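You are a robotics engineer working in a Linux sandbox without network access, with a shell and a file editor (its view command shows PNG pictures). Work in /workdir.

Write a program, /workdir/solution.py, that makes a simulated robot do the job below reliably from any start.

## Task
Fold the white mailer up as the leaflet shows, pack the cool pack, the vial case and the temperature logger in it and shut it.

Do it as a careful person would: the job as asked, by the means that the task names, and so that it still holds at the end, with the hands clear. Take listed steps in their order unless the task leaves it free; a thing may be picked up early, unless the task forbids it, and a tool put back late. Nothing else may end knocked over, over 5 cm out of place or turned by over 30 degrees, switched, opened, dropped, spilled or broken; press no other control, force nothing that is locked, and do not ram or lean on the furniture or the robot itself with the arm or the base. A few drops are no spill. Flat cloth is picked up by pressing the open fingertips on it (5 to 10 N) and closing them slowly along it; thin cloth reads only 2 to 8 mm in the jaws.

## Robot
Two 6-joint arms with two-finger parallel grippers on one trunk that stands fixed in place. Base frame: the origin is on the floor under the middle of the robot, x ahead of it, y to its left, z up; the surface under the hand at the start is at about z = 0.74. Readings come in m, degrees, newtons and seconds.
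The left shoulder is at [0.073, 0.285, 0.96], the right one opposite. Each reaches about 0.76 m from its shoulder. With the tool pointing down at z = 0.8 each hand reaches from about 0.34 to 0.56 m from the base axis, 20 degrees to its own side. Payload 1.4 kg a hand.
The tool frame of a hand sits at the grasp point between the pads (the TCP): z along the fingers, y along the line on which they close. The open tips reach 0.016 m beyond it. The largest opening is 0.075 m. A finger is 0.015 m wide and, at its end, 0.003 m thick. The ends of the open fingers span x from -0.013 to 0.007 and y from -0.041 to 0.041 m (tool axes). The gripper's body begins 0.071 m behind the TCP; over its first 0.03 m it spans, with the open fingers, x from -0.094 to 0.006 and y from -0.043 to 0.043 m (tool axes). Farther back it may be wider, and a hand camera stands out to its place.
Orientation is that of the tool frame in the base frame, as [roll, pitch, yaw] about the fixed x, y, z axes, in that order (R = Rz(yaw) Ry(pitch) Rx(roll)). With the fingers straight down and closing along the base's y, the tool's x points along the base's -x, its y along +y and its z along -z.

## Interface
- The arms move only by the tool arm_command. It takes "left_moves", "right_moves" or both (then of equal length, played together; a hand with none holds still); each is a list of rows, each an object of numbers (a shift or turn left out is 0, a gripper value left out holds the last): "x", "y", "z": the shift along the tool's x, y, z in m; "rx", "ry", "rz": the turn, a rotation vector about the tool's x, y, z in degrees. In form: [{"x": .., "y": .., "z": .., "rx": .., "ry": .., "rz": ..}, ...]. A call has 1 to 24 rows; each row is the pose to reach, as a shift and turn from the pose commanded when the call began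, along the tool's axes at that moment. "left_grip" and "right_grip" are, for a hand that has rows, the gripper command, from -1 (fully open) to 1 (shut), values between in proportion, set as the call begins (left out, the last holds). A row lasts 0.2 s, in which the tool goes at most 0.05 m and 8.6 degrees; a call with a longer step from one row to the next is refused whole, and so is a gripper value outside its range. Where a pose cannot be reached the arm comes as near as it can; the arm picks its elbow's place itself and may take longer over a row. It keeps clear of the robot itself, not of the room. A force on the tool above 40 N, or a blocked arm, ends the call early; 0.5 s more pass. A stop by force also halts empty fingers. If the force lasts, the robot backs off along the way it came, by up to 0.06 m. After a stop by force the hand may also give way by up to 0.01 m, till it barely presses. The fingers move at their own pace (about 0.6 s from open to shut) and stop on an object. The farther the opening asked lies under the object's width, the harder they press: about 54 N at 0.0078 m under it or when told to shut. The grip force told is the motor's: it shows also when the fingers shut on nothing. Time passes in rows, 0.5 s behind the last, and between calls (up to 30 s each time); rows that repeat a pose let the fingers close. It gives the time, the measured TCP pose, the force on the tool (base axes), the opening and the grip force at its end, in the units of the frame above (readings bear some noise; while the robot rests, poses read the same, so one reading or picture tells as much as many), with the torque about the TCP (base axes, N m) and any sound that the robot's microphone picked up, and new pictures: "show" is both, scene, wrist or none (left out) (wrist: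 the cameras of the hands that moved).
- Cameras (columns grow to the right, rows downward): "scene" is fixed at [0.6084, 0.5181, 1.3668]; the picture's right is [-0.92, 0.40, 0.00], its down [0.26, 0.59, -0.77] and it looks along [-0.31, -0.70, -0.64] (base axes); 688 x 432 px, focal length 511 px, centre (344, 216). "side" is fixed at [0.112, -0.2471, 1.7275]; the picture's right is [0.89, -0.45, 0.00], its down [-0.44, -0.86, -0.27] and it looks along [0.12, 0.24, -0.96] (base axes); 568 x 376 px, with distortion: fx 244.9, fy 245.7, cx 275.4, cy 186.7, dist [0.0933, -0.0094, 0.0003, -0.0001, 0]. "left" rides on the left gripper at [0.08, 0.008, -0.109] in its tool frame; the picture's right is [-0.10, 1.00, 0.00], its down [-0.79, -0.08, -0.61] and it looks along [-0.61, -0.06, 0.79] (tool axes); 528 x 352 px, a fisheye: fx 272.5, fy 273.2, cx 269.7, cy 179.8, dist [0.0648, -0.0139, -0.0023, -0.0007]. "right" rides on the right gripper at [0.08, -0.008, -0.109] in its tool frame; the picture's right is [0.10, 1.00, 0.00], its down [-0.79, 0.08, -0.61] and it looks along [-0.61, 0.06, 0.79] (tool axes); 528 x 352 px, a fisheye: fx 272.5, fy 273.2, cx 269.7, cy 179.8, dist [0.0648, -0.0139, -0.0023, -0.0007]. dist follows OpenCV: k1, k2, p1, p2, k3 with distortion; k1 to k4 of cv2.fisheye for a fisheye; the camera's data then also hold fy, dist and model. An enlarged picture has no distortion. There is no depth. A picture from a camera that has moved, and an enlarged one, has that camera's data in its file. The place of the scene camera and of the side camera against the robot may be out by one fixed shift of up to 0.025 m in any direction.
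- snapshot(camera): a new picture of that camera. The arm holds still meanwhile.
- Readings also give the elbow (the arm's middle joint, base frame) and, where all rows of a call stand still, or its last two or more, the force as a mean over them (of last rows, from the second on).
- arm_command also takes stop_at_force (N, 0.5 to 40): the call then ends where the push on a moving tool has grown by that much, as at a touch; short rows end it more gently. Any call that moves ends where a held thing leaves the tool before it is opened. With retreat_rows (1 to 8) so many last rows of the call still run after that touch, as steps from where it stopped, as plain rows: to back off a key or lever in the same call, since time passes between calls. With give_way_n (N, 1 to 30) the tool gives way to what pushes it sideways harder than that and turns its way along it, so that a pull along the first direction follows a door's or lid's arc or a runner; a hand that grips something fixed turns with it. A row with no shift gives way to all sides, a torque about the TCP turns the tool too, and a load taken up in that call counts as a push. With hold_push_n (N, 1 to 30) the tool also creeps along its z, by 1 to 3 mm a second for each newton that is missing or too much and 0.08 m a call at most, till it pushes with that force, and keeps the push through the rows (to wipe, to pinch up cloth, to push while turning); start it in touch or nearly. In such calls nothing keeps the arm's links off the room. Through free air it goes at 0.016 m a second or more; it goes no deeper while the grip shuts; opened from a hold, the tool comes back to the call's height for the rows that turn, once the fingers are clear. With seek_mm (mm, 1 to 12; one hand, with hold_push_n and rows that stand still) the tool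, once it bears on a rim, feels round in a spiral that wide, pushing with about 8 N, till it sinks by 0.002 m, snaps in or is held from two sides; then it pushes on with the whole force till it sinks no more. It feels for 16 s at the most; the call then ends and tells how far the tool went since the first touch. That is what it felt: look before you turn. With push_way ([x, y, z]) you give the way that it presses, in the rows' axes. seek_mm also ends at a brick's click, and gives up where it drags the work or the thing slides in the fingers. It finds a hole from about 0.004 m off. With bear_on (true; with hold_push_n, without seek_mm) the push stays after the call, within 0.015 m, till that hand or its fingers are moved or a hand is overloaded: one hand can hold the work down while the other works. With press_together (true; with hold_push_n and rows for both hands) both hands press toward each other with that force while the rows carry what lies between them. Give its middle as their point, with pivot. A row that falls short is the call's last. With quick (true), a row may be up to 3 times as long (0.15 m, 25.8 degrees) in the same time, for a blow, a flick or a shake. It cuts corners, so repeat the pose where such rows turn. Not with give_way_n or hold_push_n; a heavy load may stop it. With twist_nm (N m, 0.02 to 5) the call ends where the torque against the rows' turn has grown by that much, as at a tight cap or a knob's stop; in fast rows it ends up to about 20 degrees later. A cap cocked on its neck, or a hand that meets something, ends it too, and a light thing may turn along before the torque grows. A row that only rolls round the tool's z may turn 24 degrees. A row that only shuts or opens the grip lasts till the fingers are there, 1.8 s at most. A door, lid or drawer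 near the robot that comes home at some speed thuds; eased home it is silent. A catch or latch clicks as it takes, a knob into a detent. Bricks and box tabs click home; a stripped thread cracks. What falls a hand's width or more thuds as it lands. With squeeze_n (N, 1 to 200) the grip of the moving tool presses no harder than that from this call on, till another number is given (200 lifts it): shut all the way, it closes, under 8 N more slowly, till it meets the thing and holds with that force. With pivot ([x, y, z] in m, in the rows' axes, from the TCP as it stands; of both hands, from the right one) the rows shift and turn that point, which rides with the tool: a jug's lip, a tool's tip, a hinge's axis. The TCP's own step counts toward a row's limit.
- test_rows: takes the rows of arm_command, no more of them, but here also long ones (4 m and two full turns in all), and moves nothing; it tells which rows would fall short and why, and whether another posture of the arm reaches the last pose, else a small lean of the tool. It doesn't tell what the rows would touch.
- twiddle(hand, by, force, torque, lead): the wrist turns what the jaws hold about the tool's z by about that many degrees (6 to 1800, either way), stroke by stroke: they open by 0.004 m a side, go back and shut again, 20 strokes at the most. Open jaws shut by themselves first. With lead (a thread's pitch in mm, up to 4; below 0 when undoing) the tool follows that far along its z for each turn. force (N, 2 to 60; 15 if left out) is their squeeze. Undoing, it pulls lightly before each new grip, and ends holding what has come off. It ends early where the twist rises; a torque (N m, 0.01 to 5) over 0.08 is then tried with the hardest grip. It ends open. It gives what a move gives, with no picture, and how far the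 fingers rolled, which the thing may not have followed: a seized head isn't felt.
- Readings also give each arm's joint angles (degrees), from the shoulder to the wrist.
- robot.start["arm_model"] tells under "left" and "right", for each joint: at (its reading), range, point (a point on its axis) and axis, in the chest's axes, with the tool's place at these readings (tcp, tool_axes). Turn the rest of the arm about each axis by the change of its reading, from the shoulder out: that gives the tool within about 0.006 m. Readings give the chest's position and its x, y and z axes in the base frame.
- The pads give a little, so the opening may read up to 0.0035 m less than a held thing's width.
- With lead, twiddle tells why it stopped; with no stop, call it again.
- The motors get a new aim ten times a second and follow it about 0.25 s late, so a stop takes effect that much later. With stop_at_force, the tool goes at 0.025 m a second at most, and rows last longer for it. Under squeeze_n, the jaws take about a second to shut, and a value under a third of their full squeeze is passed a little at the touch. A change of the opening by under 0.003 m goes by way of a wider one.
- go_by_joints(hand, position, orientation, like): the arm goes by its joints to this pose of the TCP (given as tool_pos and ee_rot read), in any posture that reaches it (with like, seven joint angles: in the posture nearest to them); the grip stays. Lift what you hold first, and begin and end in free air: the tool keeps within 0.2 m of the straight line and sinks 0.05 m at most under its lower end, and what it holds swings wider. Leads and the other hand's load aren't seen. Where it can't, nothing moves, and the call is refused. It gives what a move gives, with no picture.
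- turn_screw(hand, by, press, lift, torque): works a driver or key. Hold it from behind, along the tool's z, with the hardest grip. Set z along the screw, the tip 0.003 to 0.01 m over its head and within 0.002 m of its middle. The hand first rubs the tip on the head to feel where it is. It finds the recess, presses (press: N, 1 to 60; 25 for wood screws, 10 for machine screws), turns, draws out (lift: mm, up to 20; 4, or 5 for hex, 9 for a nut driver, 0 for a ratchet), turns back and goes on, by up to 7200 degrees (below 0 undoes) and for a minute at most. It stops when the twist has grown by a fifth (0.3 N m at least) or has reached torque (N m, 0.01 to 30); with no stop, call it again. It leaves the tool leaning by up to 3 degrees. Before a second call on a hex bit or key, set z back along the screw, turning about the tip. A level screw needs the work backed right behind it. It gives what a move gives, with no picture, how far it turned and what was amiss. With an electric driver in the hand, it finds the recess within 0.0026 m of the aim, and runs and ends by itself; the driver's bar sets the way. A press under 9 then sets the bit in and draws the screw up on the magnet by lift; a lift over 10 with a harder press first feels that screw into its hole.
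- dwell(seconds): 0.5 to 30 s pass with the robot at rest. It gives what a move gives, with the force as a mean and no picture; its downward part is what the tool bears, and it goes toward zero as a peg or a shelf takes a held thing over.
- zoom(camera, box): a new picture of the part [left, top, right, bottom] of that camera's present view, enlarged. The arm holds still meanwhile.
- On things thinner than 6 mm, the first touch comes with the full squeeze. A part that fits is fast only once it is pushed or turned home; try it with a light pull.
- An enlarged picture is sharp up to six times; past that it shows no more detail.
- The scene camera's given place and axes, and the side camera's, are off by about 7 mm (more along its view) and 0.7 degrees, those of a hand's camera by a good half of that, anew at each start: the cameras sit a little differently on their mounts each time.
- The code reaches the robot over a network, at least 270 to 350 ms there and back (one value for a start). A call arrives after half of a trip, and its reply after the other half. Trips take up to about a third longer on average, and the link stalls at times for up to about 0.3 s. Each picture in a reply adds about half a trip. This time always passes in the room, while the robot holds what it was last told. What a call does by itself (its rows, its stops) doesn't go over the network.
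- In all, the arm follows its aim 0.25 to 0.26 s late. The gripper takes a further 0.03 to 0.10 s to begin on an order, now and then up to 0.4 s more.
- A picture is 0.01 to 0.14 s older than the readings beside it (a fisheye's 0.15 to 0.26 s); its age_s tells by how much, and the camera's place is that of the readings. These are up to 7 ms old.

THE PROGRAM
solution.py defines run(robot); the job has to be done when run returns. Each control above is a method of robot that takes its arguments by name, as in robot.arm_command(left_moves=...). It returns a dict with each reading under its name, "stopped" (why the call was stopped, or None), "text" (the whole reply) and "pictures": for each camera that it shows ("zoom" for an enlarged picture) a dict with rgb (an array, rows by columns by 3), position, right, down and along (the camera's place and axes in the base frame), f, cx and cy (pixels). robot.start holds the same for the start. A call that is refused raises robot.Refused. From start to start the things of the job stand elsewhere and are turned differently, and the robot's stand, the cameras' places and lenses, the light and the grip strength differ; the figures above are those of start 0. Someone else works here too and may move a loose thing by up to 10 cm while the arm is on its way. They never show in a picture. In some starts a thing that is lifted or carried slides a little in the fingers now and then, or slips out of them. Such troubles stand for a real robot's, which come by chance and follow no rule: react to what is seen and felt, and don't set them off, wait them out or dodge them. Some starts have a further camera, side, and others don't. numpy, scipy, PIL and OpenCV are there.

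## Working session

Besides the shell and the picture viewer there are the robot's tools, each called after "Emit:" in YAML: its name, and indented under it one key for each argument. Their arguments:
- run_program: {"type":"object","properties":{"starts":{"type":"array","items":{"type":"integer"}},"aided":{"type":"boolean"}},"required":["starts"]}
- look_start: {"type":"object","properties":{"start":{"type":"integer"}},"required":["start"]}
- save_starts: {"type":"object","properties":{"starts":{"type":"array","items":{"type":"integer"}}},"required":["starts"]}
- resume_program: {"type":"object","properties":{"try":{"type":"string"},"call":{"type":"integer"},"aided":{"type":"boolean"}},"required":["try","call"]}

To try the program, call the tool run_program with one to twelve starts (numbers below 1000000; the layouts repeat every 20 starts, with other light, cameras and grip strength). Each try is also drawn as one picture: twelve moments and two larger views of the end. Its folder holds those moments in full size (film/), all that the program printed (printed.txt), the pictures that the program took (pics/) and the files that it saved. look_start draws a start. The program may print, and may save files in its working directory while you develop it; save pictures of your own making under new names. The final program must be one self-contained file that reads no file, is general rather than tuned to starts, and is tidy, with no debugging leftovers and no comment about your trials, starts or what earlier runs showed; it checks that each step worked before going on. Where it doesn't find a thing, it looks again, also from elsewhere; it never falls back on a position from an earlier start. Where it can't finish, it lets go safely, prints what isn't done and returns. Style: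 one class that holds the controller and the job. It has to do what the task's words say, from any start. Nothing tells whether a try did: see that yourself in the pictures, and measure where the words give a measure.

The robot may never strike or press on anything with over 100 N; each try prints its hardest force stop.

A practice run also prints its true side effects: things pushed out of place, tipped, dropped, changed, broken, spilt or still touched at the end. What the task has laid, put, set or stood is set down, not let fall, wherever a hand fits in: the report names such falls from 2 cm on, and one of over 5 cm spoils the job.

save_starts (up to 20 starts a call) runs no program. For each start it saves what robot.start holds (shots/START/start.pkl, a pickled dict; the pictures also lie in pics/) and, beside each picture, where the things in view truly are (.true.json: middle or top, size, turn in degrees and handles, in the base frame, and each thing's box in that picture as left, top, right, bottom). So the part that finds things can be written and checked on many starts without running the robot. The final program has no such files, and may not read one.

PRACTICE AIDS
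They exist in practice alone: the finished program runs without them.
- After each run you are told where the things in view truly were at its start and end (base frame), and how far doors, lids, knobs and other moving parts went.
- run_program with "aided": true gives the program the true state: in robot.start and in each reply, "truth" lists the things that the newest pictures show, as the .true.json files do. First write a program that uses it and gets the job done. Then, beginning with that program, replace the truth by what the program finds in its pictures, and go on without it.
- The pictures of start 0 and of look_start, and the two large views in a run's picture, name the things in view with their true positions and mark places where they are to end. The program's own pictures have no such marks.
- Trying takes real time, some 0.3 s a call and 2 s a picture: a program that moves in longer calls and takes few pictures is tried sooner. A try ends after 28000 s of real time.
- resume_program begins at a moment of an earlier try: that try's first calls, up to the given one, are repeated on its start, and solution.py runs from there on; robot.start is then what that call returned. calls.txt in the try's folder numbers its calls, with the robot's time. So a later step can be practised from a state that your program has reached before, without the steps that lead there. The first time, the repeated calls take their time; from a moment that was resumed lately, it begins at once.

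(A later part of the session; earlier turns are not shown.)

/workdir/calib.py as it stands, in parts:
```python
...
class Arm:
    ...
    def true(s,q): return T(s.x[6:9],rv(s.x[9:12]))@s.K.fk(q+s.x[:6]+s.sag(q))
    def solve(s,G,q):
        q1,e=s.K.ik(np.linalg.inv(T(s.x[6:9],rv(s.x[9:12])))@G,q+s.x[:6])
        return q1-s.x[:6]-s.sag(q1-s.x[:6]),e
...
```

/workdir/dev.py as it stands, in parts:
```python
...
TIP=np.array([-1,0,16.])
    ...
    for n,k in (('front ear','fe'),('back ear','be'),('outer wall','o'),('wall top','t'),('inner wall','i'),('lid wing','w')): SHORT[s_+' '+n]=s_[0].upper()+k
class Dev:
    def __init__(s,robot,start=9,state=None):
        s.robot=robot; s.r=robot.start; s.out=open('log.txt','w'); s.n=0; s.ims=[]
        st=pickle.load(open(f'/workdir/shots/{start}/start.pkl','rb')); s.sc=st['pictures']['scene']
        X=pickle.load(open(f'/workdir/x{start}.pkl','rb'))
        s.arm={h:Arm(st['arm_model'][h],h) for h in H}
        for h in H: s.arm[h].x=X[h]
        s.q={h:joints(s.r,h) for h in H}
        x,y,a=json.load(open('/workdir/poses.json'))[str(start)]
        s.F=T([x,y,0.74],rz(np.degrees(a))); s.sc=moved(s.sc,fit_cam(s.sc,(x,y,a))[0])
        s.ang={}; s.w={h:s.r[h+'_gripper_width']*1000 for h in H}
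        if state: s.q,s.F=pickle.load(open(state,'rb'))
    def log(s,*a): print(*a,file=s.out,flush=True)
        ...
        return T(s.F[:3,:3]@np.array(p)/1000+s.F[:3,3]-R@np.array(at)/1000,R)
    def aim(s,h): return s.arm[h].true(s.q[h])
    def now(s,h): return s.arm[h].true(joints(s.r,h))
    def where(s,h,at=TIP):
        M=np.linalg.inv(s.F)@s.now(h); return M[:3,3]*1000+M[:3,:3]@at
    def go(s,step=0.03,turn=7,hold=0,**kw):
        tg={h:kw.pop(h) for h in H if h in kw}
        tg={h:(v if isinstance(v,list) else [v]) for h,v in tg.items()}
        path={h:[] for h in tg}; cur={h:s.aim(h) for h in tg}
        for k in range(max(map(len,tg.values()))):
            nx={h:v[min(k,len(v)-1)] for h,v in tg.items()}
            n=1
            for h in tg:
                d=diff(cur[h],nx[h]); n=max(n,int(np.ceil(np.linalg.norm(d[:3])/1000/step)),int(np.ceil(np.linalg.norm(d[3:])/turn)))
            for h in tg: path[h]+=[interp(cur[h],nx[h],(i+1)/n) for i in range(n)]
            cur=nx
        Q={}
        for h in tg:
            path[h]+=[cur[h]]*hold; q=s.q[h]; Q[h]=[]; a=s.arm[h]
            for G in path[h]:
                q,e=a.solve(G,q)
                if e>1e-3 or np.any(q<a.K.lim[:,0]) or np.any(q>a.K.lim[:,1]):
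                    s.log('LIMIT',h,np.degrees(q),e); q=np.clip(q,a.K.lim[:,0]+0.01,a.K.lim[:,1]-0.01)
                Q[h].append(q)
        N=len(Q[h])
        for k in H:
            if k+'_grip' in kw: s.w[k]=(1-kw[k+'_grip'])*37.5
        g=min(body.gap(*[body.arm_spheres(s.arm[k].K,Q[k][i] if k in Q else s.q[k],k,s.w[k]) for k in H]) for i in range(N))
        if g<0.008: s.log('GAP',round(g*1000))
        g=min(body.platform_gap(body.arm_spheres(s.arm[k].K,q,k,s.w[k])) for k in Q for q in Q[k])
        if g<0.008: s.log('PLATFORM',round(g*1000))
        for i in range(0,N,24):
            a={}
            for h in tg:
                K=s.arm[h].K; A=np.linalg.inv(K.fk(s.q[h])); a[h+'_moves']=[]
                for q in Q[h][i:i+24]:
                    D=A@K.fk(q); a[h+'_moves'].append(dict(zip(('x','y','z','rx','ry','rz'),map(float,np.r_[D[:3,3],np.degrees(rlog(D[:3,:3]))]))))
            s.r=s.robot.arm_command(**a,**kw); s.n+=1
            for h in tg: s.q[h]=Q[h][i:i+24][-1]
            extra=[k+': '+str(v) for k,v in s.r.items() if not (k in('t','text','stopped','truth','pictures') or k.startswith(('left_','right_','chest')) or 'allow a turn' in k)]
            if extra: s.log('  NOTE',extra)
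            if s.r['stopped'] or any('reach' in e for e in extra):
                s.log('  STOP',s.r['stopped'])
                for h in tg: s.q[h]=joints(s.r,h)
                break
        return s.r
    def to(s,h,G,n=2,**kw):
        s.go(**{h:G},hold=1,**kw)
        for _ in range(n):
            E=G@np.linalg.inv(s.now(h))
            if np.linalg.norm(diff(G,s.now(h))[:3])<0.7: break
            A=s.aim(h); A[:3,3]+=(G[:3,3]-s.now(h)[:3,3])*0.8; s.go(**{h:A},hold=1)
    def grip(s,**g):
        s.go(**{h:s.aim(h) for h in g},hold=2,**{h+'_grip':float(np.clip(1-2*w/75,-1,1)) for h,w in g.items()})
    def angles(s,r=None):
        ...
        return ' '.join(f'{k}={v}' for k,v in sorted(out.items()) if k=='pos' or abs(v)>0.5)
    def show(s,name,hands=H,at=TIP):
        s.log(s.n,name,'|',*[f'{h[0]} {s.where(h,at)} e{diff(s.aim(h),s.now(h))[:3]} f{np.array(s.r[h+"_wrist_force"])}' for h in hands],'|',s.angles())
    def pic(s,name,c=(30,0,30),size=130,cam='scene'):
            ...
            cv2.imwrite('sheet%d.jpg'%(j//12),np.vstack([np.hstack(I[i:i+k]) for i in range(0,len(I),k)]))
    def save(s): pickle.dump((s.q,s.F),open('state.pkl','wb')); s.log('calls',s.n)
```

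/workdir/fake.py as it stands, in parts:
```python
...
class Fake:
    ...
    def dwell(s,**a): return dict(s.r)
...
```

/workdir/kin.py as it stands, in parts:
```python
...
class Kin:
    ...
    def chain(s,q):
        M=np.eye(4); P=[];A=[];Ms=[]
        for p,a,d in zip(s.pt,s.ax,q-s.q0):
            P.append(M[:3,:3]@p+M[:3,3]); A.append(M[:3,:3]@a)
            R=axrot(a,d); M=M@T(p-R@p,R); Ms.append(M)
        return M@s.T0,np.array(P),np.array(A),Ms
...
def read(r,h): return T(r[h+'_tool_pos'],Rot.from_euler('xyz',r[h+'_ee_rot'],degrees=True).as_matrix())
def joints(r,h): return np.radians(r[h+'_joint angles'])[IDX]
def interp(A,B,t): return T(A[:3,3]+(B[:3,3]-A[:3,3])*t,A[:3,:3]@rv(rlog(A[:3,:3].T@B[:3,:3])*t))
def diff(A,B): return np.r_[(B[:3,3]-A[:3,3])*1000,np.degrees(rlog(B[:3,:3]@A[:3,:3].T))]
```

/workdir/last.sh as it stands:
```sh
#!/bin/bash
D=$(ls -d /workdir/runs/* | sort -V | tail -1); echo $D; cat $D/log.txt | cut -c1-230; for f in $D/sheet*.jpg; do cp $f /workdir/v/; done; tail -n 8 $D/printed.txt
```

Emit:
run_program:
  starts: [9]
  aided: true

```text
start 9: the program ran to its end; ended at 96 s after 41 calls; force stops 0; side effects: sm box is still touched; sm box back is still touched; sm box right back ear is still touched; picture: runs/015_start9/film.png
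truly, at the start (base frame, m): white mailer middle [0.355, 0.002, 0.741], turned -94.0 degrees; cool pack middle [0.512, 0.362, 0.748], turned 169.0 degrees; white mailer inside top [0.359, 0.002, 0.743], turned -94.0 degrees; vial case middle [0.294, -0.297, 0.749], turned 171.0 degrees; temperature logger middle [0.497, -0.34, 0.748], turned 153.0 degrees; white mailer left front ear middle [0.284, 0.12, 0.741], turned to -0.0 degrees (shut 90.0, open 0.0); white mailer left outer wall middle [0.364, 0.125, 0.741], turned to -0.0 degrees (shut 90.0, open 0.0); white mailer left wall top middle [0.367, 0.157, 0.741], turned to -0.0 degrees (shut 90.0, open 0.0); white mailer left inner wall middle [0.369, 0.189, 0.741], turned to -0.0 degrees (shut 90.0, open 0.0); white mailer front wall middle [0.275, 0.008, 0.741], turned to 0.0 degrees (shut 90.0, open 0.0); white mailer right wall top middle [0.344, -0.153, 0.741], turned to -0.0 degrees (shut 90.0, open 0.0); white mailer right inner wall middle [0.342, -0.185, 0.741], turned to -0.0 degrees (shut 90.0, open 0.0); white mailer right outer wall middle [0.346, -0.121, 0.741], turned to -0.0 degrees (shut 90.0, open 0.0); white mailer right front ear middle [0.268, -0.104, 0.741], turned to -0.0 degrees (shut 90.0, open 0.0); white mailer left back ear middle [0.443, 0.108, 0.741], turned to 0.0 degrees (shut 90.0, open 0.0); white mailer right back ear middle [0.427, -0.116, 0.741], turned to 0.0 degrees (shut 90.0, open 0.0)
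truly, at the end (base frame, m): white mailer middle [0.362, 0.001, 0.741], turned -94.0 degrees; cool pack middle [0.512, 0.362, 0.748], turned 169.0 degrees; white mailer inside top [0.366, 0.0, 0.743], turned -94.0 degrees; vial case middle [0.294, -0.297, 0.749], turned 171.0 degrees; temperature logger middle [0.497, -0.34, 0.748], turned 153.0 degrees; white mailer right back ear middle [0.433, -0.117, 0.744], turned to 6.6 degrees (shut 90.0, open 0.0); white mailer left back ear middle [0.449, 0.107, 0.742], turned to 0.2 degrees (shut 90.0, open 0.0); white mailer back wall middle [0.443, -0.005, 0.741], turned to -0.0 degrees (shut 90.0, open 0.0); white mailer right wall top middle [0.351, -0.155, 0.742], turned to -0.0 degrees (shut 90.0, open 0.0); white mailer right outer wall middle [0.353, -0.122, 0.742], turned to 0.2 degrees (shut 90.0, open 0.0); white mailer right inner wall middle [0.349, -0.187, 0.742], turned to -0.0 degrees (shut 90.0, open 0.0); white mailer left outer wall middle [0.371, 0.123, 0.742], turned to 0.0 degrees (shut 90.0, open 0.0); white mailer right lid wing middle [0.515, -0.114, 0.742], turned to 0.1 degrees (shut 90.0, open 0.0); white mailer left lid wing middle [0.53, 0.092, 0.742], turned to 0.3 degrees (shut 90.0, open 0.0); white mailer lid middle [0.522, -0.011, 0.742], turned to 0.1 degrees (shut 90.0, open 0.0); white mailer left wall top middle [0.373, 0.156, 0.742], turned to -0.0 degrees (shut 90.0, open 0.0)
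truly, parts that move: white mailer left front ear turns from 90 (shut) to 0 (open) degrees: -0 at the start, -0 to -0 on the way, 0 at the end; white mailer left outer wall turns from 90 (shut) to 0 (open) degrees: -0 at the start, -0 to -0 on the way, 0 at the end; white mailer left wall top turns from 90 (shut) to 0 (open) degrees: -0 at the start, -0 to -0 on the way, -0 at the end; white mailer left inner wall turns from 90 (shut) to 0 (open) degrees: -0 at the start, -0 to -0 on the way, -0 at the end; white mailer front wall turns from 90 (shut) to 0 (open) degrees: 0 at the start, 0 to 0 on the way, 0 at the end; white mailer right wall top turns from 90 (shut) to 0 (open) degrees: -0 at the start, -0 to -0 on the way, -0 at the end; white mailer right inner wall turns from 90 (shut) to 0 (open) degrees: -0 at the start, -0 to -0 on the way, -0 at the end; white mailer right outer wall turns from 90 (shut) to 0 (open) degrees: -0 at the start, -0 to 0.2 on the way, 0.2 at the end
```

```bash
cd /workdir; ./last.sh
```

```text
/workdir/runs/015_start9
5 above | l [64.5 50.6 12.4] e[-1.6  0.5  0.7] f[-0.2 -0.6 -1. ] r [  74.2 -137.   125.1] e[-1.9 -0.8  0. ] f[-1.6 -0.4  0.1] | pos=[0, 0, 1, 0, 0]
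6 press | l [69.2 45.5  5. ] e[ 3.  -4.3 44.8] f[-6.   5.7 19.9] | pos=[4, -4, 2, 0, 0]
9 down | r [  75.7 -146.6    1.9] e[-0.5 -0.4  0.9] f[-1.  -0.4  0.2] | pos=[4, -4, 2, 0, 0]
10 push | r [  75.3 -136.     1.2] e[ -2.8 -31.8  -0.8] f[-1.9 -8.3  4.1] | pos=[4, -4, 2, 0, 0]
11 lift -102 15 | r [  75.4 -136.3    2.6] e[ -2.6 -32.  -13.4] f[ 0.2 -4.8 -0.4] | Rbe=0.7 pos=[4, -4, 2, 0, 0]
12 lift -100 24 | r [  75.5 -135.3   12.6] e[ -2.7 -32.8 -12.5] f[ 0.  -7.1 -0.5] | Rbe=12.8 pos=[4, -4, 2, 0, 0]
13 lift -96 32 | r [  71.5 -113.7   23.8] e[ -5.4 -16.1  -8.8] f[-1.2  0.5  0. ] | Rbe=4.2 pos=[4, -4, 2, 0, 0]
14 lift -92 38 | r [ 77.2 -96.   33.1] e[ 0.9 -3.7 -5.1] f[-0.2  0.3 -0.4] | Rbe=4.2 pos=[5, -4, 2, 0, 0]
15 release | r [  76.  -160.    37.8] e[-0.   0.1 -2.2] f[ 1.3 -0.1 -0.5] | Rbe=4.2 pos=[5, -4, 2, 0, 0]
16 PIC released Rbe=4.2 pos=[5, -4, 2, 0, 0]
20 fold 45 | r [  76.6 -136.9    6. ] e[ -1.4 -23.4 -14.3] f[-0.2 -6.8 -0.6] | Rbe=5.2 pos=[5, -4, 2, 0, 0]
21    back | r [  76.5 -137.3    3.6] e[ -1.  -17.   -2.8] f[-3.1 -6.2  3.4] | Rbe=3.3 pos=[5, -4, 2, 0, 0]
22 fold 60 | r [  76.9 -135.6    9.6] e[ -1.4 -27.8 -15.6] f[-0.4 -8.  -0.6] | Rbe=9.3 pos=[5, -4, 2, 0, 0]
23 PIC fold Rbe=9.3 pos=[5, -4, 2, 0, 0]
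24    back | r [  76.9 -137.4    3.8] e[ -0.6 -17.1  -2.6] f[-3.4 -5.8  2.8] | Rbe=3.3 pos=[5, -4, 2, 0, 0]
25 fold 75 | r [  76.9 -135.5    9.8] e[ -2.  -34.4 -18.6] f[ -0.5 -10.4   0.2] | Rbe=9.6 pos=[5, -4, 2, 0, 0]
26    back | r [  77.  -137.6    3.5] e[ -0.4 -17.4  -2.9] f[-2.5 -5.   4.1] | Rbe=3.3 pos=[5, -4, 2, 0, 0]
27 fold 90 | r [  76.4 -135.1    7. ] e[ -3.1 -41.4 -22.7] f[ -0.6 -11.9  -0.2] | Rbe=6.5 pos=[5, -4, 2, 0, 0]
28    back | r [  77.5 -137.3    4. ] e[  0.1 -17.1  -2.3] f[-3.4 -5.5  3.7] | Rbe=3.3 pos=[5, -4, 2, 0, 0]
29 fold 105 | r [  77.1 -134.5    4.9] e[ -3.  -48.2 -24. ] f[ -0.4 -13.9  -1.2] | Rbe=3.3 pos=[5, -4, 2, 0, 0]
30    back | r [  76.7 -136.4    4.9] e[ -0.8 -18.5  -8.8] f[-0.4 -5.4  2.1] | Rbe=4.3 pos=[5, -4, 2, 0, 0]
31 fold 120 | r [  76.6 -133.3    4.3] e[ -3.9 -54.3 -21.9] f[ -3.6 -17.1   3.6] | Rbe=3.2 pos=[6, -3, 2, 0, 0]
32    back | r [  77.1 -135.2   11.2] e[ -0.6 -21.5  -8.9] f[-1.1 -5.1  1.2] | Rbe=12.7 pos=[6, -3, 2, 0, 0]
33 fold 135 | r [  77.1 -132.5    3.8] e[ -3.8 -59.9 -17.9] f[ -4.8 -18.9   6.8] | Rbe=3.4 pos=[6, -3, 2, 0, 0]
34    back | r [  77.1 -134.3    9.9] e[ -1.1 -26.2 -15. ] f[-0.1 -6.1  0.4] | Rbe=10.9 pos=[6, -2, 2, 0, 0]
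35 fold 150 | r [  76.6 -131.4    3.4] e[ -4.6 -63.9 -12.4] f[ -5.2 -22.4  11.2] | Rbe=3.5 pos=[6, -2, 1, 0, 0]
36    back | r [  77.5 -133.5    9.9] e[ -1.3 -32.2 -18.3] f[ 0.8 -7.9  0.8] | Rbe=10.1 pos=[7, -1, 1, 0, 0]
37 fold 165 | r [  77.3 -130.8    3.2] e[ -4.2 -66.7  -5.4] f[ -8.  -23.1  14. ] | Rbe=3.6 pos=[7, -1, 1, 0, 0]
38 PIC fold Rbe=3.6 pos=[7, -1, 1, 0, 0]
39    back | r [  78.1 -132.9    6.7] e[ -1.1 -39.  -22.6] f[ 1.2 -9.5  0.9] | Rbe=6.1 pos=[7, -1, 1, 0, 0]
40 PIC end Rbe=6.1 pos=[7, -1, 1, 0, 0]
40 dwell | l [72.  47.1  5.1] e[ 5.8 -2.9 44.8] f[-5.   6.8 21.2] r [  77.7 -135.3    5. ] e[ -1.4 -38.8 -22.7] f[ 0.  -9.9 -0.2] | Rbe=6.6 pos=[7, 0, 1, 0, 0]
calls 40
```

View /workdir/v/sheet0.jpg

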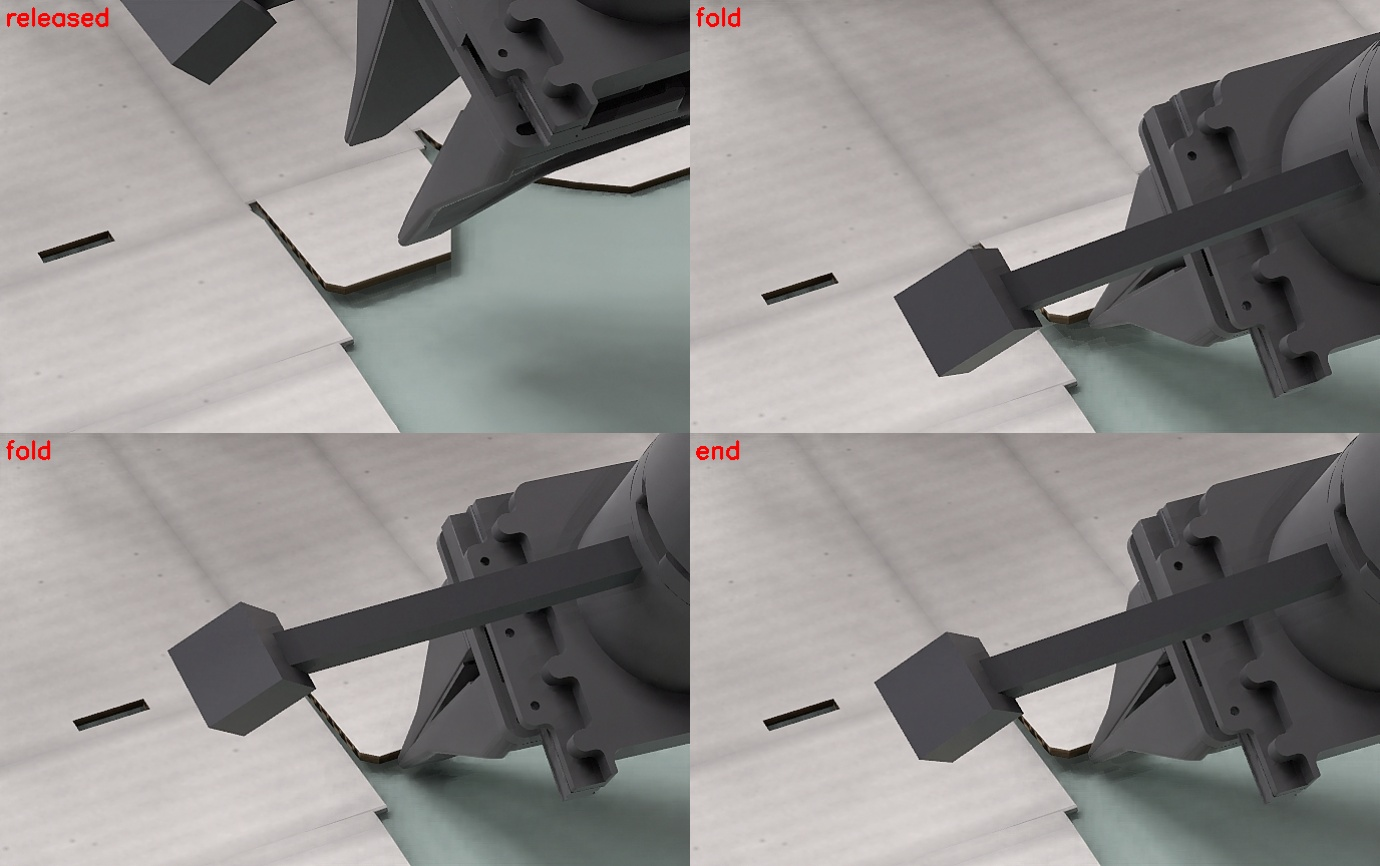

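```bash
cd /workdir; python3 - <<'EOF'
s=open('dev.py').read()
s=s.replace("class Dev:","KP=np.array([80,80,80,10,10,10.])\nclass Dev:")
s=s.replace("        if state: s.q,s.F=pickle.load(open(state,'rb'))","        s.f={h:np.zeros(3) for h in H}; s.at={h:TIP for h in H}; s.qn=dict(s.q); s.data=[]\n        if state: s.q,s.qn,s.f,s.at,s.F,s.w=pickle.load(open(state,'rb'))")
s=s.replace("def aim(s,h): return s.arm[h].true(s.q[h])","def aim(s,h): return s.arm[h].true(s.qn[h])\n    def load(s,h,q,f):\n        M,P,A,_=s.arm[h].K.chain(q+s.arm[h].x[:6]); c=M[:3,:3]@s.at[h]/1000+M[:3,3]\n        return np.cross(A,c-P)@(s.F[:3,:3]@f)/KP")
a=s.index("        path={h:[] for h in tg}"); b=s.index("        N=len(Q[h])")
s=s[:a]+'''        tg={h:[(g if isinstance(g,tuple) else (g,(0,0,0))) for g in v] for h,v in tg.items()}
        path={h:[] for h in tg}; cur={h:(s.aim(h),s.f[h]) for h in tg}
        for k in range(max(map(len,tg.values()))):
            nx={h:v[min(k,len(v)-1)] for h,v in tg.items()}
            nx={h:(g,np.array(f,float)) for h,(g,f) in nx.items()}
            n=1
            for h in tg:
                d=diff(cur[h][0],nx[h][0]); df=np.linalg.norm(cur[h][1]-nx[h][1])
                n=max(n,int(np.ceil((np.linalg.norm(d[:3])+4*df)/1000/step)),int(np.ceil((np.linalg.norm(d[3:])+1.3*df)/turn)))
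            for h in tg: path[h]+=[(interp(cur[h][0],nx[h][0],(i+1)/n),cur[h][1]+(nx[h][1]-cur[h][1])*(i+1)/n) for i in range(n)]
            cur=nx
        Q={}; QN={}
        for h in tg:
            path[h]+=[cur[h]]*hold; q=s.qn[h]; Q[h]=[]; QN[h]=[]; a=s.arm[h]
            for G,f in path[h]:
                q,e=a.solve(G,q); qc=q+s.load(h,q,f)
                if e>1e-3 or np.any(qc<a.K.lim[:,0]) or np.any(qc>a.K.lim[:,1]):
                    s.log('LIMIT',h,np.degrees(qc),e); qc=np.clip(qc,a.K.lim[:,0]+0.01,a.K.lim[:,1]-0.01)
                Q[h].append(qc); QN[h].append(q)
'''+s[b:]
s=s.replace("for h in tg: s.q[h]=Q[h][i:i+24][-1]","""for h in tg:
                s.q[h]=Q[h][i:i+24][-1]; s.qn[h]=QN[h][i:i+24][-1]; s.f[h]=path[h][i:i+24][-1][1]
            for h in H: s.data.append((h,s.q[h],joints(s.r,h),s.r[h+'_wrist_force'],s.r[h+'_ft_torque']))""")
s=s.replace("for h in tg: s.q[h]=joints(s.r,h)","for h in tg: s.q[h]=s.qn[h]=joints(s.r,h); s.f[h]=np.zeros(3)")
s=s.replace("s.go(**{h:s.aim(h) for h in g}","s.go(**{h:(s.aim(h),s.f[h]) for h in g}")
s=s.replace("pickle.dump((s.q,s.F),open('state.pkl','wb'));","pickle.dump((s.q,s.qn,s.f,s.at,s.F,s.w),open('state.pkl','wb')); pickle.dump(s.data,open('data.pkl','wb'));")
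s=s.replace("def where(s,h,at=TIP):\n","def where(s,h,at=None):\n        if at is None: at=s.at[h]\n").replace("def show(s,name,hands=H,at=TIP)","def show(s,name,hands=H,at=None)")
s=s.replace("e{diff(s.aim(h),s.now(h))[:3]}","e{diff(s.aim(h),s.now(h))[:3]}")
open('dev.py','w').write(s)
EOF
cat > solution.py <<'EOF'
import sys; sys.path.insert(0,'/workdir')
from dev import *
def run(robot):
    d=Dev(robot)
    RL=ori([0,-0.55,-1],[0,1,0])
    t=np.radians(15)
    RR=ori([0,np.sin(t),-np.cos(t)],[-1,0,0])
    at=d.at['right']=np.array([-1,-15,16])
    U=76
    d.go(right=d.P([U,-150,120],RR,at),right_grip=1-2*30/75)
    d.go(left=d.P([U-10,50,120],RL),left_grip=-1)
    d.to('left',d.P([U-10,50,14],RL)); d.show('above')
    d.go(left=[d.P([U-10,50,5],RL),(d.P([U-10,50,5],RL),(0,0,-20))],hold=2); d.show('press',['left'])
    d.to('right',d.P([U,-146,8],RR,at))
    d.go(right=d.P([U,-146,1],RR,at),hold=2); d.show('down',['right'])
    def E(a,n,t):
        c,s=np.cos(np.radians(a)),np.sin(np.radians(a))
        return d.P([U,-90-48*c,1+48*s],RR,at),(0,n*c+t*s,-n*s+t*c)
    d.go(right=[E(0,0,0),E(0,8,0)],hold=1); d.show('push',['right'])
    for a in (0,10,20,30,40,50):
        d.go(right=E(a,8,1.5),hold=1); d.show('lift %d'%a,['right'])
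    d.pic('lifted',(U,-120,10),60)
    d.go(right=[E(50,0,0),d.P([U,-160,45],RR,at)],hold=1); d.show('release',['right'])
    d.pic('released',(U,-120,10),60)
    d.go(right=d.P([U,-160,40],RR,at),right_grip=1,hold=4)
    at=d.at['right']=np.array([-1,3,16])
    RR=ori([0,0.9,-1],[-1,0,0])
    d.to('right',d.P([U,-150,8],RR,at))
    P=lambda a,r=36: d.P([U,-90-r*np.cos(np.radians(a))-2*np.sin(np.radians(a)),1.5+r*np.sin(np.radians(a))-2*np.cos(np.radians(a))],RR,at)
    d.go(right=[d.P([U,-137,8],RR,at),d.P([U,-128,18],RR,at)])
    for a in (60,75,90,105,120,135,150,165):
        d.go(right=[P(b) for b in range(max(30,a-60),a+1,15)],hold=2); d.show('fold %d'%a,['right'])
        if a in (60,165): d.pic('fold',(U,-100,10),60)
        d.go(right=[P(b) for b in range(a,max(30,a-75)-1,-15)],hold=2); d.show('   back',['right'])
    d.r=robot.dwell(seconds=20); d.show('dwell')
    d.save()
EOF
python3 fake.py
```

```text
calls 37
```

Emit:
run_program:
  starts: [9]
  aided: true

```text
start 9: the program ran to its end; ended at 94 s after 41 calls; force stops 0; side effects: sm box is still touched; sm box back is still touched; picture: runs/016_start9/film.png
truly, at the start (base frame, m): white mailer middle [0.355, 0.002, 0.741], turned -94.0 degrees; cool pack middle [0.512, 0.362, 0.748], turned 169.0 degrees; white mailer inside top [0.359, 0.002, 0.743], turned -94.0 degrees; vial case middle [0.294, -0.297, 0.749], turned 171.0 degrees; temperature logger middle [0.497, -0.34, 0.748], turned 153.0 degrees; white mailer left front ear middle [0.284, 0.12, 0.741], turned to -0.0 degrees (shut 90.0, open 0.0); white mailer left outer wall middle [0.364, 0.125, 0.741], turned to -0.0 degrees (shut 90.0, open 0.0); white mailer left wall top middle [0.367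, 0.157, 0.741], turned to -0.0 degrees (shut 90.0, open 0.0); white mailer left inner wall middle [0.369, 0.189, 0.741], turned to -0.0 degrees (shut 90.0, open 0.0); white mailer front wall middle [0.275, 0.008, 0.741], turned to 0.0 degrees (shut 90.0, open 0.0); white mailer right wall top middle [0.344, -0.153, 0.741], turned to -0.0 degrees (shut 90.0, open 0.0); white mailer right inner wall middle [0.342, -0.185, 0.741], turned to -0.0 degrees (shut 90.0, open 0.0); white mailer right outer wall middle [0.346, -0.121, 0.741], turned to -0.0 degrees (shut 90.0, open 0.0); white mailer right front ear middle [0.268, -0.104, 0.741], turned to -0.0 degrees (shut 90.0, open 0.0); white mailer left back ear middle [0.443, 0.108, 0.741], turned to 0.0 degrees (shut 90.0, open 0.0); white mailer right back ear middle [0.427, -0.116, 0.741], turned to 0.0 degrees (shut 90.0, open 0.0)
truly, at the end (base frame, m): white mailer middle [0.355, 0.002, 0.742], turned -94.0 degrees; cool pack middle [0.512, 0.362, 0.748], turned 169.0 degrees; white mailer inside top [0.359, 0.002, 0.743], turned -94.0 degrees; vial case middle [0.294, -0.297, 0.749], turned 171.0 degrees; temperature logger middle [0.497, -0.34, 0.748], turned 153.0 degrees; white mailer right back ear middle [0.427, -0.116, 0.742], turned to 0.8 degrees (shut 90.0, open 0.0); white mailer left back ear middle [0.443, 0.108, 0.742], turned to 0.2 degrees (shut 90.0, open 0.0); white mailer back wall middle [0.436, -0.004, 0.741], turned to -0.0 degrees (shut 90.0, open 0.0); white mailer right outer wall middle [0.346, -0.121, 0.742], turned to -0.0 degrees (shut 90.0, open 0.0); white mailer left outer wall middle [0.364, 0.125, 0.742], turned to 0.0 degrees (shut 90.0, open 0.0); white mailer right lid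 wing middle [0.508, -0.113, 0.742], turned to 0.1 degrees (shut 90.0, open 0.0); white mailer right wall top middle [0.344, -0.153, 0.742], turned to 0.0 degrees (shut 90.0, open 0.0); white mailer left lid wing middle [0.523, 0.093, 0.742], turned to 0.2 degrees (shut 90.0, open 0.0); white mailer lid middle [0.516, -0.01, 0.742], turned to 0.1 degrees (shut 90.0, open 0.0); white mailer left wall top middle [0.367, 0.158, 0.742], turned to -0.0 degrees (shut 90.0, open 0.0); white mailer right inner wall middle [0.342, -0.185, 0.742], turned to 0.0 degrees (shut 90.0, open 0.0)
truly, parts that move: white mailer left front ear turns from 90 (shut) to 0 (open) degrees: -0 at the start, -0 to -0 on the way, 0 at the end; white mailer left outer wall turns from 90 (shut) to 0 (open) degrees: -0 at the start, -0 to -0 on the way, 0 at the end; white mailer left wall top turns from 90 (shut) to 0 (open) degrees: -0 at the start, -0 to -0 on the way, -0 at the end; white mailer left inner wall turns from 90 (shut) to 0 (open) degrees: -0 at the start, -0 to -0 on the way, -0 at the end; white mailer front wall turns from 90 (shut) to 0 (open) degrees: 0 at the start, 0 to 0 on the way, 0 at the end; white mailer right wall top turns from 90 (shut) to 0 (open) degrees: -0 at the start, -0 to -0 on the way, 0 at the end; white mailer right inner wall turns from 90 (shut) to 0 (open) degrees: -0 at the start, -0 to -0 on the way, 0 at the end; white mailer right outer wall turns from 90 (shut) to 0 (open) degrees: -0 at the start, -0 to -0 on the way, -0 at the end
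```

```bash
cd /workdir; ./last.sh; cat > kpfit.py <<'EOF'
import sys,glob
from dev import *
st=pickle.load(open('shots/9/start.pkl','rb')); K={h:Kin(st['arm_model'][h]) for h in H}
X=[];Y=[]
for f in sys.argv[1:]:
  for h,qc,q,F,Tq in pickle.load(open(f,'rb')):
    M,J=K[h].jac(q); X.append(q-qc); Y.append(J.T@np.r_[F,Tq])
X=np.array(X);Y=np.array(Y); k=(X*Y).sum(0)/(X*X).sum(0)
np.set_printoptions(precision=3); print(k,(Y-X*k).std(0),Y.std(0))
EOF
python3 kpfit.py $(ls -d runs/* | sort -V | tail -1)/data.pkl
```

```text
/workdir/runs/016_start9
4 above | l [66.  50.  14.4] e[ 0.1 -0.2  2.4] f[-2.9  1.4  0.9] r [  74.7 -151.3  120.1] e[-1.4 -1.1  0. ] f[-1.7 -0.2  0.4] | pos=[0, 0, 1, 0, 0]
5 press | l [62.4 54.1  3.6] e[-3.2  4.  -1.2] f[-0.1 -0.6 20.3] | pos=[0, 0, 1, 0, 0]
8 down | r [  75.7 -147.2    2.8] e[-0.4 -1.1  1.7] f[-0.8 -0.3  0.4] | pos=[0, 0, 1, 0, 0]
9 push | r [  76.7 -132.9    3.5] e[0.9 4.6 2.7] f[ 0.2 -7.1  1.3] | pos=[0, 0, 1, 0, 0]
10 lift 0 | r [  75.9 -132.4    3.5] e[0.3 5.2 2.7] f[-0.6 -6.6 -0.4] | pos=[0, 0, 1, 0, 0]
11 lift 10 | r [  76.5 -100.9   15.8] e[ 2.6 33.7  7.6] f[-0.6  0.  -1. ] | Rbe=0.8 pos=[0, 0, 1, 0, 0]
12 lift 20 | r [ 79.3 -95.4  23. ] e[ 5.5 36.6  6.8] f[-0.4  0.4 -0.4] | Rbe=0.8 pos=[0, 0, 1, 0, 0]
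13 lift 30 | r [ 78.5 -94.1  27.8] e[ 4.7 34.5  4. ] f[ 0.7 -0.7  0.3] | Rbe=0.8 pos=[0, 0, 1, 0, 0]
14 lift 40 | r [ 77.8 -93.7  30. ] e[ 3.8 30.5 -0.8] f[-1.2 -0.2 -0.5] | Rbe=0.8 pos=[0, 0, 1, 0, 0]
15 lift 50 | r [ 75.1 -93.6  30.7] e[ 0.8 25.4 -6.1] f[-3.6 -1.3  0.1] | Rbe=0.8 pos=[0, 0, 1, 0, 0]
16 PIC lifted Rbe=0.8 pos=[0, 0, 1, 0, 0]
17 release | r [  74.9 -157.6   42.1] e[-0.9  2.5 -2.9] f[ 0.8  0.7 -0.2] | Rbe=0.8 pos=[0, 0, 1, 0, 0]
18 PIC released Rbe=0.8 pos=[0, 0, 1, 0, 0]
23 fold 60 | r [  74.  -110.6   28.5] e[-2.  -0.8 -3.2] f[-0.9 -1.2 -0.2] | Rbe=0.8 pos=[0, 0, 1, 0, 0]
24 PIC fold Rbe=0.8 pos=[0, 0, 1, 0, 0]
25    back | r [  76.4 -120.7   20. ] e[0.5 1.4 2.2] f[-0.7  0.4 -0.8] | Rbe=0.8 pos=[0, 0, 1, 0, 0]
26 fold 75 | r [  74.1 -101.4   33.1] e[-1.9 -0.  -2.7] f[0.6 0.2 0.3] | Rbe=0.8 pos=[0, 0, 1, 0, 0]
27    back | r [  76.9 -121.1   19.2] e[0.9 1.1 1.5] f[ 0.6  0.  -0.7] | Rbe=0.8 pos=[0, 0, 1, 0, 0]
28 fold 90 | r [ 74.4 -93.6  35.3] e[-1.6 -1.5 -2.2] f[ 0.2 -0.4 -0.5] | Rbe=0.8 pos=[0, 0, 1, 0, 0]
29    back | r [  77.6 -121.3   20.1] e[1.7 0.8 2.4] f[0.5 0.4 0.2] | Rbe=0.8 pos=[0, 0, 2, 0, 0]
30 fold 105 | r [ 72.6 -83.1  34.1] e[-3.3 -0.2 -2.7] f[-1.   0.  -0.3] | Rbe=0.8 pos=[0, 0, 2, 0, 0]
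31    back | r [  77.4 -120.8   18.7] e[1.5 1.3 1. ] f[-0.1 -0.4  0.9] | Rbe=0.8 pos=[0, 0, 2, 0, 0]
32 fold 120 | r [ 73.3 -74.   35.4] e[-2.7 -0.1  1.7] f[-0.2 -0.3 -0.1] | Rbe=0.8 pos=[0, 0, 2, 0, 0]
33    back | r [  79.1 -115.1   29.3] e[3.2 1.5 3.8] f[0.5 0.6 0.7] | Rbe=0.8 pos=[0, 0, 2, 0, 0]
34 fold 135 | r [ 75.7 -66.   31.3] e[-0.2 -0.1  2.8] f[-1.2 -0.8  0.1] | Rbe=0.8 pos=[0, 0, 2, 0, 0]
35    back | r [  76.8 -108.2   31.7] e[1.  1.5 0.1] f[0.1 0.7 0. ] | Rbe=0.8 pos=[0, 0, 2, 0, 0]
36 fold 150 | r [ 74.1 -59.9  22.6] e[-1.8 -0.   1.3] f[-2.5 -0.4  0.6] | Rbe=0.8 pos=[0, 0, 2, 0, 0]
37    back | r [ 76.3 -99.8  33.7] e[ 0.4  1.5 -2. ] f[ 0.9  0.3 -0.6] | Rbe=0.8 pos=[0, 0, 2, 0, 0]
38 fold 165 | r [ 75.  -55.1  15.4] e[-1.   0.7  2.6] f[-0.6  0.1  1.1] | Rbe=0.8 pos=[0, 0, 2, 0, 0]
39 PIC fold Rbe=0.8 pos=[0, 0, 2, 0, 0]
40    back | r [ 76.1 -90.1  34.2] e[ 0.3  1.9 -3.2] f[ 0.8 -0.2  0. ] | Rbe=0.8 pos=[0, 0, 2, 0, 0]
40 dwell | l [62.9 53.9  3.9] e[-2.7  3.8 -0.9] f[-1.3  0.5 20.4] r [ 75.4 -90.3  33.9] e[-0.3  1.8 -3.6] f[ 0.8  0.5 -0.9] | Rbe=0.8 pos=[0, 0, 2, 0, 0]
calls 40
[70.564 75.994 89.061  7.953 10.089  7.545] [0.27  0.438 0.537 0.266 0.11  0.051] [0.486 4.295 2.487 0.43  0.454 0.069]
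```

```bash
cd /workdir; python3 - <<'EOF'
s=open('dev.py').read()
s=s.replace("@(s.F[:3,:3]@f)/KP","@(s.F[:3,:3]@f)/KP*1.15")
s=s.replace("def now(s,h): return s.arm[h].true(joints(s.r,h))","def now(s,h): q=joints(s.r,h); return s.arm[h].true(q-0.15*(s.q[h]-q))")
open('dev.py','w').write(s)
s=open('solution.py').read()
s=s.replace("d.go(right=d.P([U,-146,1],RR,at),hold=2)","d.go(right=(d.P([U,-144,1],RR,at),(0,0,-3)),hold=2)")
s=s.replace("[E(0,0,0),E(0,8,0)]","[E(0,3,-2),E(0,8,-2)]")
s=s.replace("d.go(right=E(a,8,1.5),hold=1)","d.go(right=E(a,8,1.0),hold=1)")
open('solution.py','w').write(s)
EOF
python3 fake.py
```

```text
calls 37
```

Emit:
run_program:
  starts: [9]
  aided: true

```text
start 9: the program ran to its end; ended at 97 s after 43 calls; force stops 0; side effects: sm box is still touched; sm box back is still touched; picture: runs/017_start9/film.png
truly, at the start (base frame, m): white mailer middle [0.355, 0.002, 0.741], turned -94.0 degrees; cool pack middle [0.512, 0.362, 0.748], turned 169.0 degrees; white mailer inside top [0.359, 0.002, 0.743], turned -94.0 degrees; vial case middle [0.294, -0.297, 0.749], turned 171.0 degrees; temperature logger middle [0.497, -0.34, 0.748], turned 153.0 degrees; white mailer left front ear middle [0.284, 0.12, 0.741], turned to -0.0 degrees (shut 90.0, open 0.0); white mailer left outer wall middle [0.364, 0.125, 0.741], turned to -0.0 degrees (shut 90.0, open 0.0); white mailer left wall top middle [0.367, 0.157, 0.741], turned to -0.0 degrees (shut 90.0, open 0.0); white mailer left inner wall middle [0.369, 0.189, 0.741], turned to -0.0 degrees (shut 90.0, open 0.0); white mailer front wall middle [0.275, 0.008, 0.741], turned to 0.0 degrees (shut 90.0, open 0.0); white mailer right wall top middle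 [0.344, -0.153, 0.741], turned to -0.0 degrees (shut 90.0, open 0.0); white mailer right inner wall middle [0.342, -0.185, 0.741], turned to -0.0 degrees (shut 90.0, open 0.0); white mailer right outer wall middle [0.346, -0.121, 0.741], turned to -0.0 degrees (shut 90.0, open 0.0); white mailer right front ear middle [0.268, -0.104, 0.741], turned to -0.0 degrees (shut 90.0, open 0.0); white mailer left back ear middle [0.443, 0.108, 0.741], turned to 0.0 degrees (shut 90.0, open 0.0); white mailer right back ear middle [0.427, -0.116, 0.741], turned to 0.0 degrees (shut 90.0, open 0.0)
truly, at the end (base frame, m): white mailer middle [0.356, 0.002, 0.741], turned -94.0 degrees; cool pack middle [0.512, 0.362, 0.748], turned 169.0 degrees; white mailer inside top [0.359, 0.002, 0.743], turned -94.0 degrees; vial case middle [0.294, -0.297, 0.749], turned 171.0 degrees; temperature logger middle [0.497, -0.34, 0.748], turned 153.0 degrees; white mailer right back ear middle [0.427, -0.116, 0.743], turned to 4.4 degrees (shut 90.0, open 0.0); white mailer left back ear middle [0.443, 0.108, 0.742], turned to 0.2 degrees (shut 90.0, open 0.0); white mailer back wall middle [0.436, -0.004, 0.741], turned to -0.0 degrees (shut 90.0, open 0.0); white mailer right outer wall middle [0.346, -0.121, 0.742], turned to -0.0 degrees (shut 90.0, open 0.0); white mailer left outer wall middle [0.365, 0.125, 0.742], turned to 0.0 degrees (shut 90.0, open 0.0); white mailer right lid wing middle [0.508, -0.113, 0.742], turned to 0.1 degrees (shut 90.0, open 0.0); white mailer right wall top middle [0.344, -0.153, 0.742], turned to -0.0 degrees (shut 90.0, open 0.0); white mailer left lid wing middle [0.523, 0.094, 0.742], turned to 0.2 degrees (shut 90.0, open 0.0); white mailer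 lid middle [0.516, -0.01, 0.742], turned to 0.1 degrees (shut 90.0, open 0.0); white mailer left wall top middle [0.367, 0.158, 0.742], turned to -0.0 degrees (shut 90.0, open 0.0); white mailer right inner wall middle [0.342, -0.185, 0.742], turned to 0.0 degrees (shut 90.0, open 0.0)
truly, parts that move: white mailer left front ear turns from 90 (shut) to 0 (open) degrees: -0 at the start, -0 to -0 on the way, 0 at the end; white mailer left outer wall turns from 90 (shut) to 0 (open) degrees: -0 at the start, -0 to -0 on the way, 0 at the end; white mailer left wall top turns from 90 (shut) to 0 (open) degrees: -0 at the start, -0 to -0 on the way, -0 at the end; white mailer left inner wall turns from 90 (shut) to 0 (open) degrees: -0 at the start, -0 to -0 on the way, -0 at the end; white mailer front wall turns from 90 (shut) to 0 (open) degrees: 0 at the start, 0 to 0 on the way, 0 at the end; white mailer right wall top turns from 90 (shut) to 0 (open) degrees: -0 at the start, -0 to -0 on the way, -0 at the end; white mailer right inner wall turns from 90 (shut) to 0 (open) degrees: -0 at the start, -0 to -0 on the way, 0 at the end; white mailer right outer wall turns from 90 (shut) to 0 (open) degrees: -0 at the start, -0 to -0 on the way, -0 at the end
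```

```bash
cd /workdir; ./last.sh
```

```text
/workdir/runs/017_start9
4 above | l [65.6 50.1 13.5] e[-0.3 -0.1  2.1] f[-1.2  0.6  0.5] r [  74.1 -151.2  119.5] e[-1.9 -0.9 -0.6] f[-1.8 -0.2  0.4] | pos=[0, 0, 1, 0, 0]
5 press | l [69.7 48.4 13.8] e[ 3.3 -1.8  8.8] f[-1.3 -0.1 22.7] | pos=[0, 0, 1, 0, 0]
9 down | r [  74.4 -146.4    2. ] e[-1.8 -2.1  0.9] f[-1.1 -1.1  4.6] | pos=[0, 0, 1, 0, 0]
10 push | r [  74.  -138.4    0.8] e[-1.9 -0.3 -0.1] f[-3.2 -9.4  1.9] | pos=[0, 0, 2, 0, 0]
11 lift 0 | r [  74.4 -139.1    1.5] e[-1.5 -0.9  0.5] f[-2.3 -8.8  0.5] | Rbe=1.3 pos=[0, 0, 1, 0, 0]
12 lift 10 | r [  73.9 -139.2    2.1] e[-2.1 -1.7 -7.2] f[-1.  -7.7 -0.4] | Rbe=2.7 pos=[0, 0, 1, 0, 0]
13 lift 20 | r [  74.8 -138.2    8.4] e[-1.4 -2.9 -9.1] f[-0.7 -8.7  0.6] | Rbe=9.8 pos=[0, 0, 1, 0, 0]
14 lift 30 | r [  74.9 -136.9   14.3] e[ -1.2  -5.  -10.9] f[-1.2 -7.   0.1] | Rbe=16.9 pos=[0, 0, 1, 0, 0]
15 lift 40 | r [  74.4 -135.1   17.5] e[ -2.   -7.7 -14.6] f[-0.1 -7.5  0.4] | Rbe=20.5 pos=[0, 0, 1, 0, 0]
16 lift 50 | r [ 71.3 -97.6  26. ] e[ -3.2  22.3 -11.1] f[0.3 0.1 0.4] | Rbe=4.5 pos=[0, 0, 1, 0, 0]
17 PIC lifted Rbe=4.5 pos=[0, 0, 1, 0, 0]
18 release | r [  75.9 -158.    42.2] e[ 0.1  1.9 -2.8] f[ 2.  -0.1 -0.5] | Rbe=4.5 pos=[0, 0, 1, 0, 0]
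19 PIC released Rbe=4.5 pos=[0, 0, 1, 0, 0]
25 fold 60 | r [  74.9 -111.3   28.7] e[-1.3 -1.6 -3. ] f[ 0.8 -0.4 -0.2] | Rbe=4.3 pos=[0, 0, 1, 0, 0]
26 PIC fold Rbe=4.3 pos=[0, 0, 1, 0, 0]
27    back | r [  77.3 -121.5   21.4] e[1.3 0.6 3.7] f[-0.8  0.2  1.1] | Rbe=4.3 pos=[0, 0, 1, 0, 0]
28 fold 75 | r [  73.8 -102.4   31.5] e[-2.1 -1.  -4.3] f[-0.4 -0.4 -0.8] | Rbe=4.3 pos=[0, 0, 1, 0, 0]
29    back | r [  76.7 -122.2   19.1] e[ 0.8 -0.   1.4] f[-0.4  0.   0. ] | Rbe=4.3 pos=[0, 0, 1, 0, 0]
30 fold 90 | r [ 71.9 -92.6  33. ] e[-3.9 -0.3 -4.5] f[0.  0.2 0.4] | Rbe=4.3 pos=[0, 0, 1, 0, 0]
31    back | r [  78.3 -121.2   20. ] e[2.4 0.8 2.3] f[-0.9 -0.4  0.1] | Rbe=4.3 pos=[0, 0, 1, 0, 0]
32 fold 105 | r [ 72.1 -84.   34.8] e[-3.9 -1.1 -2. ] f[ 0.1 -0.2 -0.3] | Rbe=4.3 pos=[0, 0, 1, 0, 0]
33    back | r [  77.2 -121.5   19.6] e[1.3 0.7 2. ] f[-1.4 -0.4  0.2] | Rbe=4.3 pos=[0, 0, 1, 0, 0]
34 fold 120 | r [ 75.3 -74.8  37. ] e[-0.7 -1.   3.3] f[-1.6  0.1  0. ] | Rbe=4.3 pos=[0, 0, 1, 0, 0]
35    back | r [  79.3 -116.    29.2] e[3.3 0.6 3.7] f[0.3 0.2 0.5] | Rbe=4.3 pos=[0, 0, 1, 0, 0]
36 fold 135 | r [ 74.6 -66.   31.4] e[-1.4 -0.   2.9] f[-0.5  0.1  0. ] | Rbe=4.3 pos=[0, 0, 1, 0, 0]
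37    back | r [  76.8 -107.7   32.6] e[1. 2. 1.] f[-0.3  0.1  0.8] | Rbe=4.3 pos=[0, 0, 1, 0, 0]
38 fold 150 | r [ 74.5 -59.2  23.4] e[-1.5  0.7  2.1] f[-1.2 -0.4  0.9] | Rbe=4.3 pos=[0, 0, 1, 0, 0]
39    back | r [ 76.5 -99.7  33.3] e[ 0.7  1.6 -2.4] f[0.2 1.3 0.3] | Rbe=4.3 pos=[0, 0, 1, 0, 0]
40 fold 165 | r [ 74.9 -56.2  15.9] e[-1.2 -0.4  3.1] f[-0.5  0.3  0.5] | Rbe=4.3 pos=[0, 0, 1, 0, 0]
41 PIC fold Rbe=4.3 pos=[0, 0, 1, 0, 0]
42    back | r [ 76.1 -90.4  33.6] e[ 0.2  1.7 -3.8] f[ 1.7  0.8 -0.6] | Rbe=4.3 pos=[0, 0, 1, 0, 0]
42 dwell | l [69.7 48.4 13.4] e[ 3.4 -1.8  8.4] f[-1.1  0.9 23.4] r [ 76.1 -91.2  33.9] e[ 0.2  0.9 -3.5] f[ 0.9  1.3 -0.1] | Rbe=4.4 pos=[1, 0, 1, 0, 0]
calls 42
```

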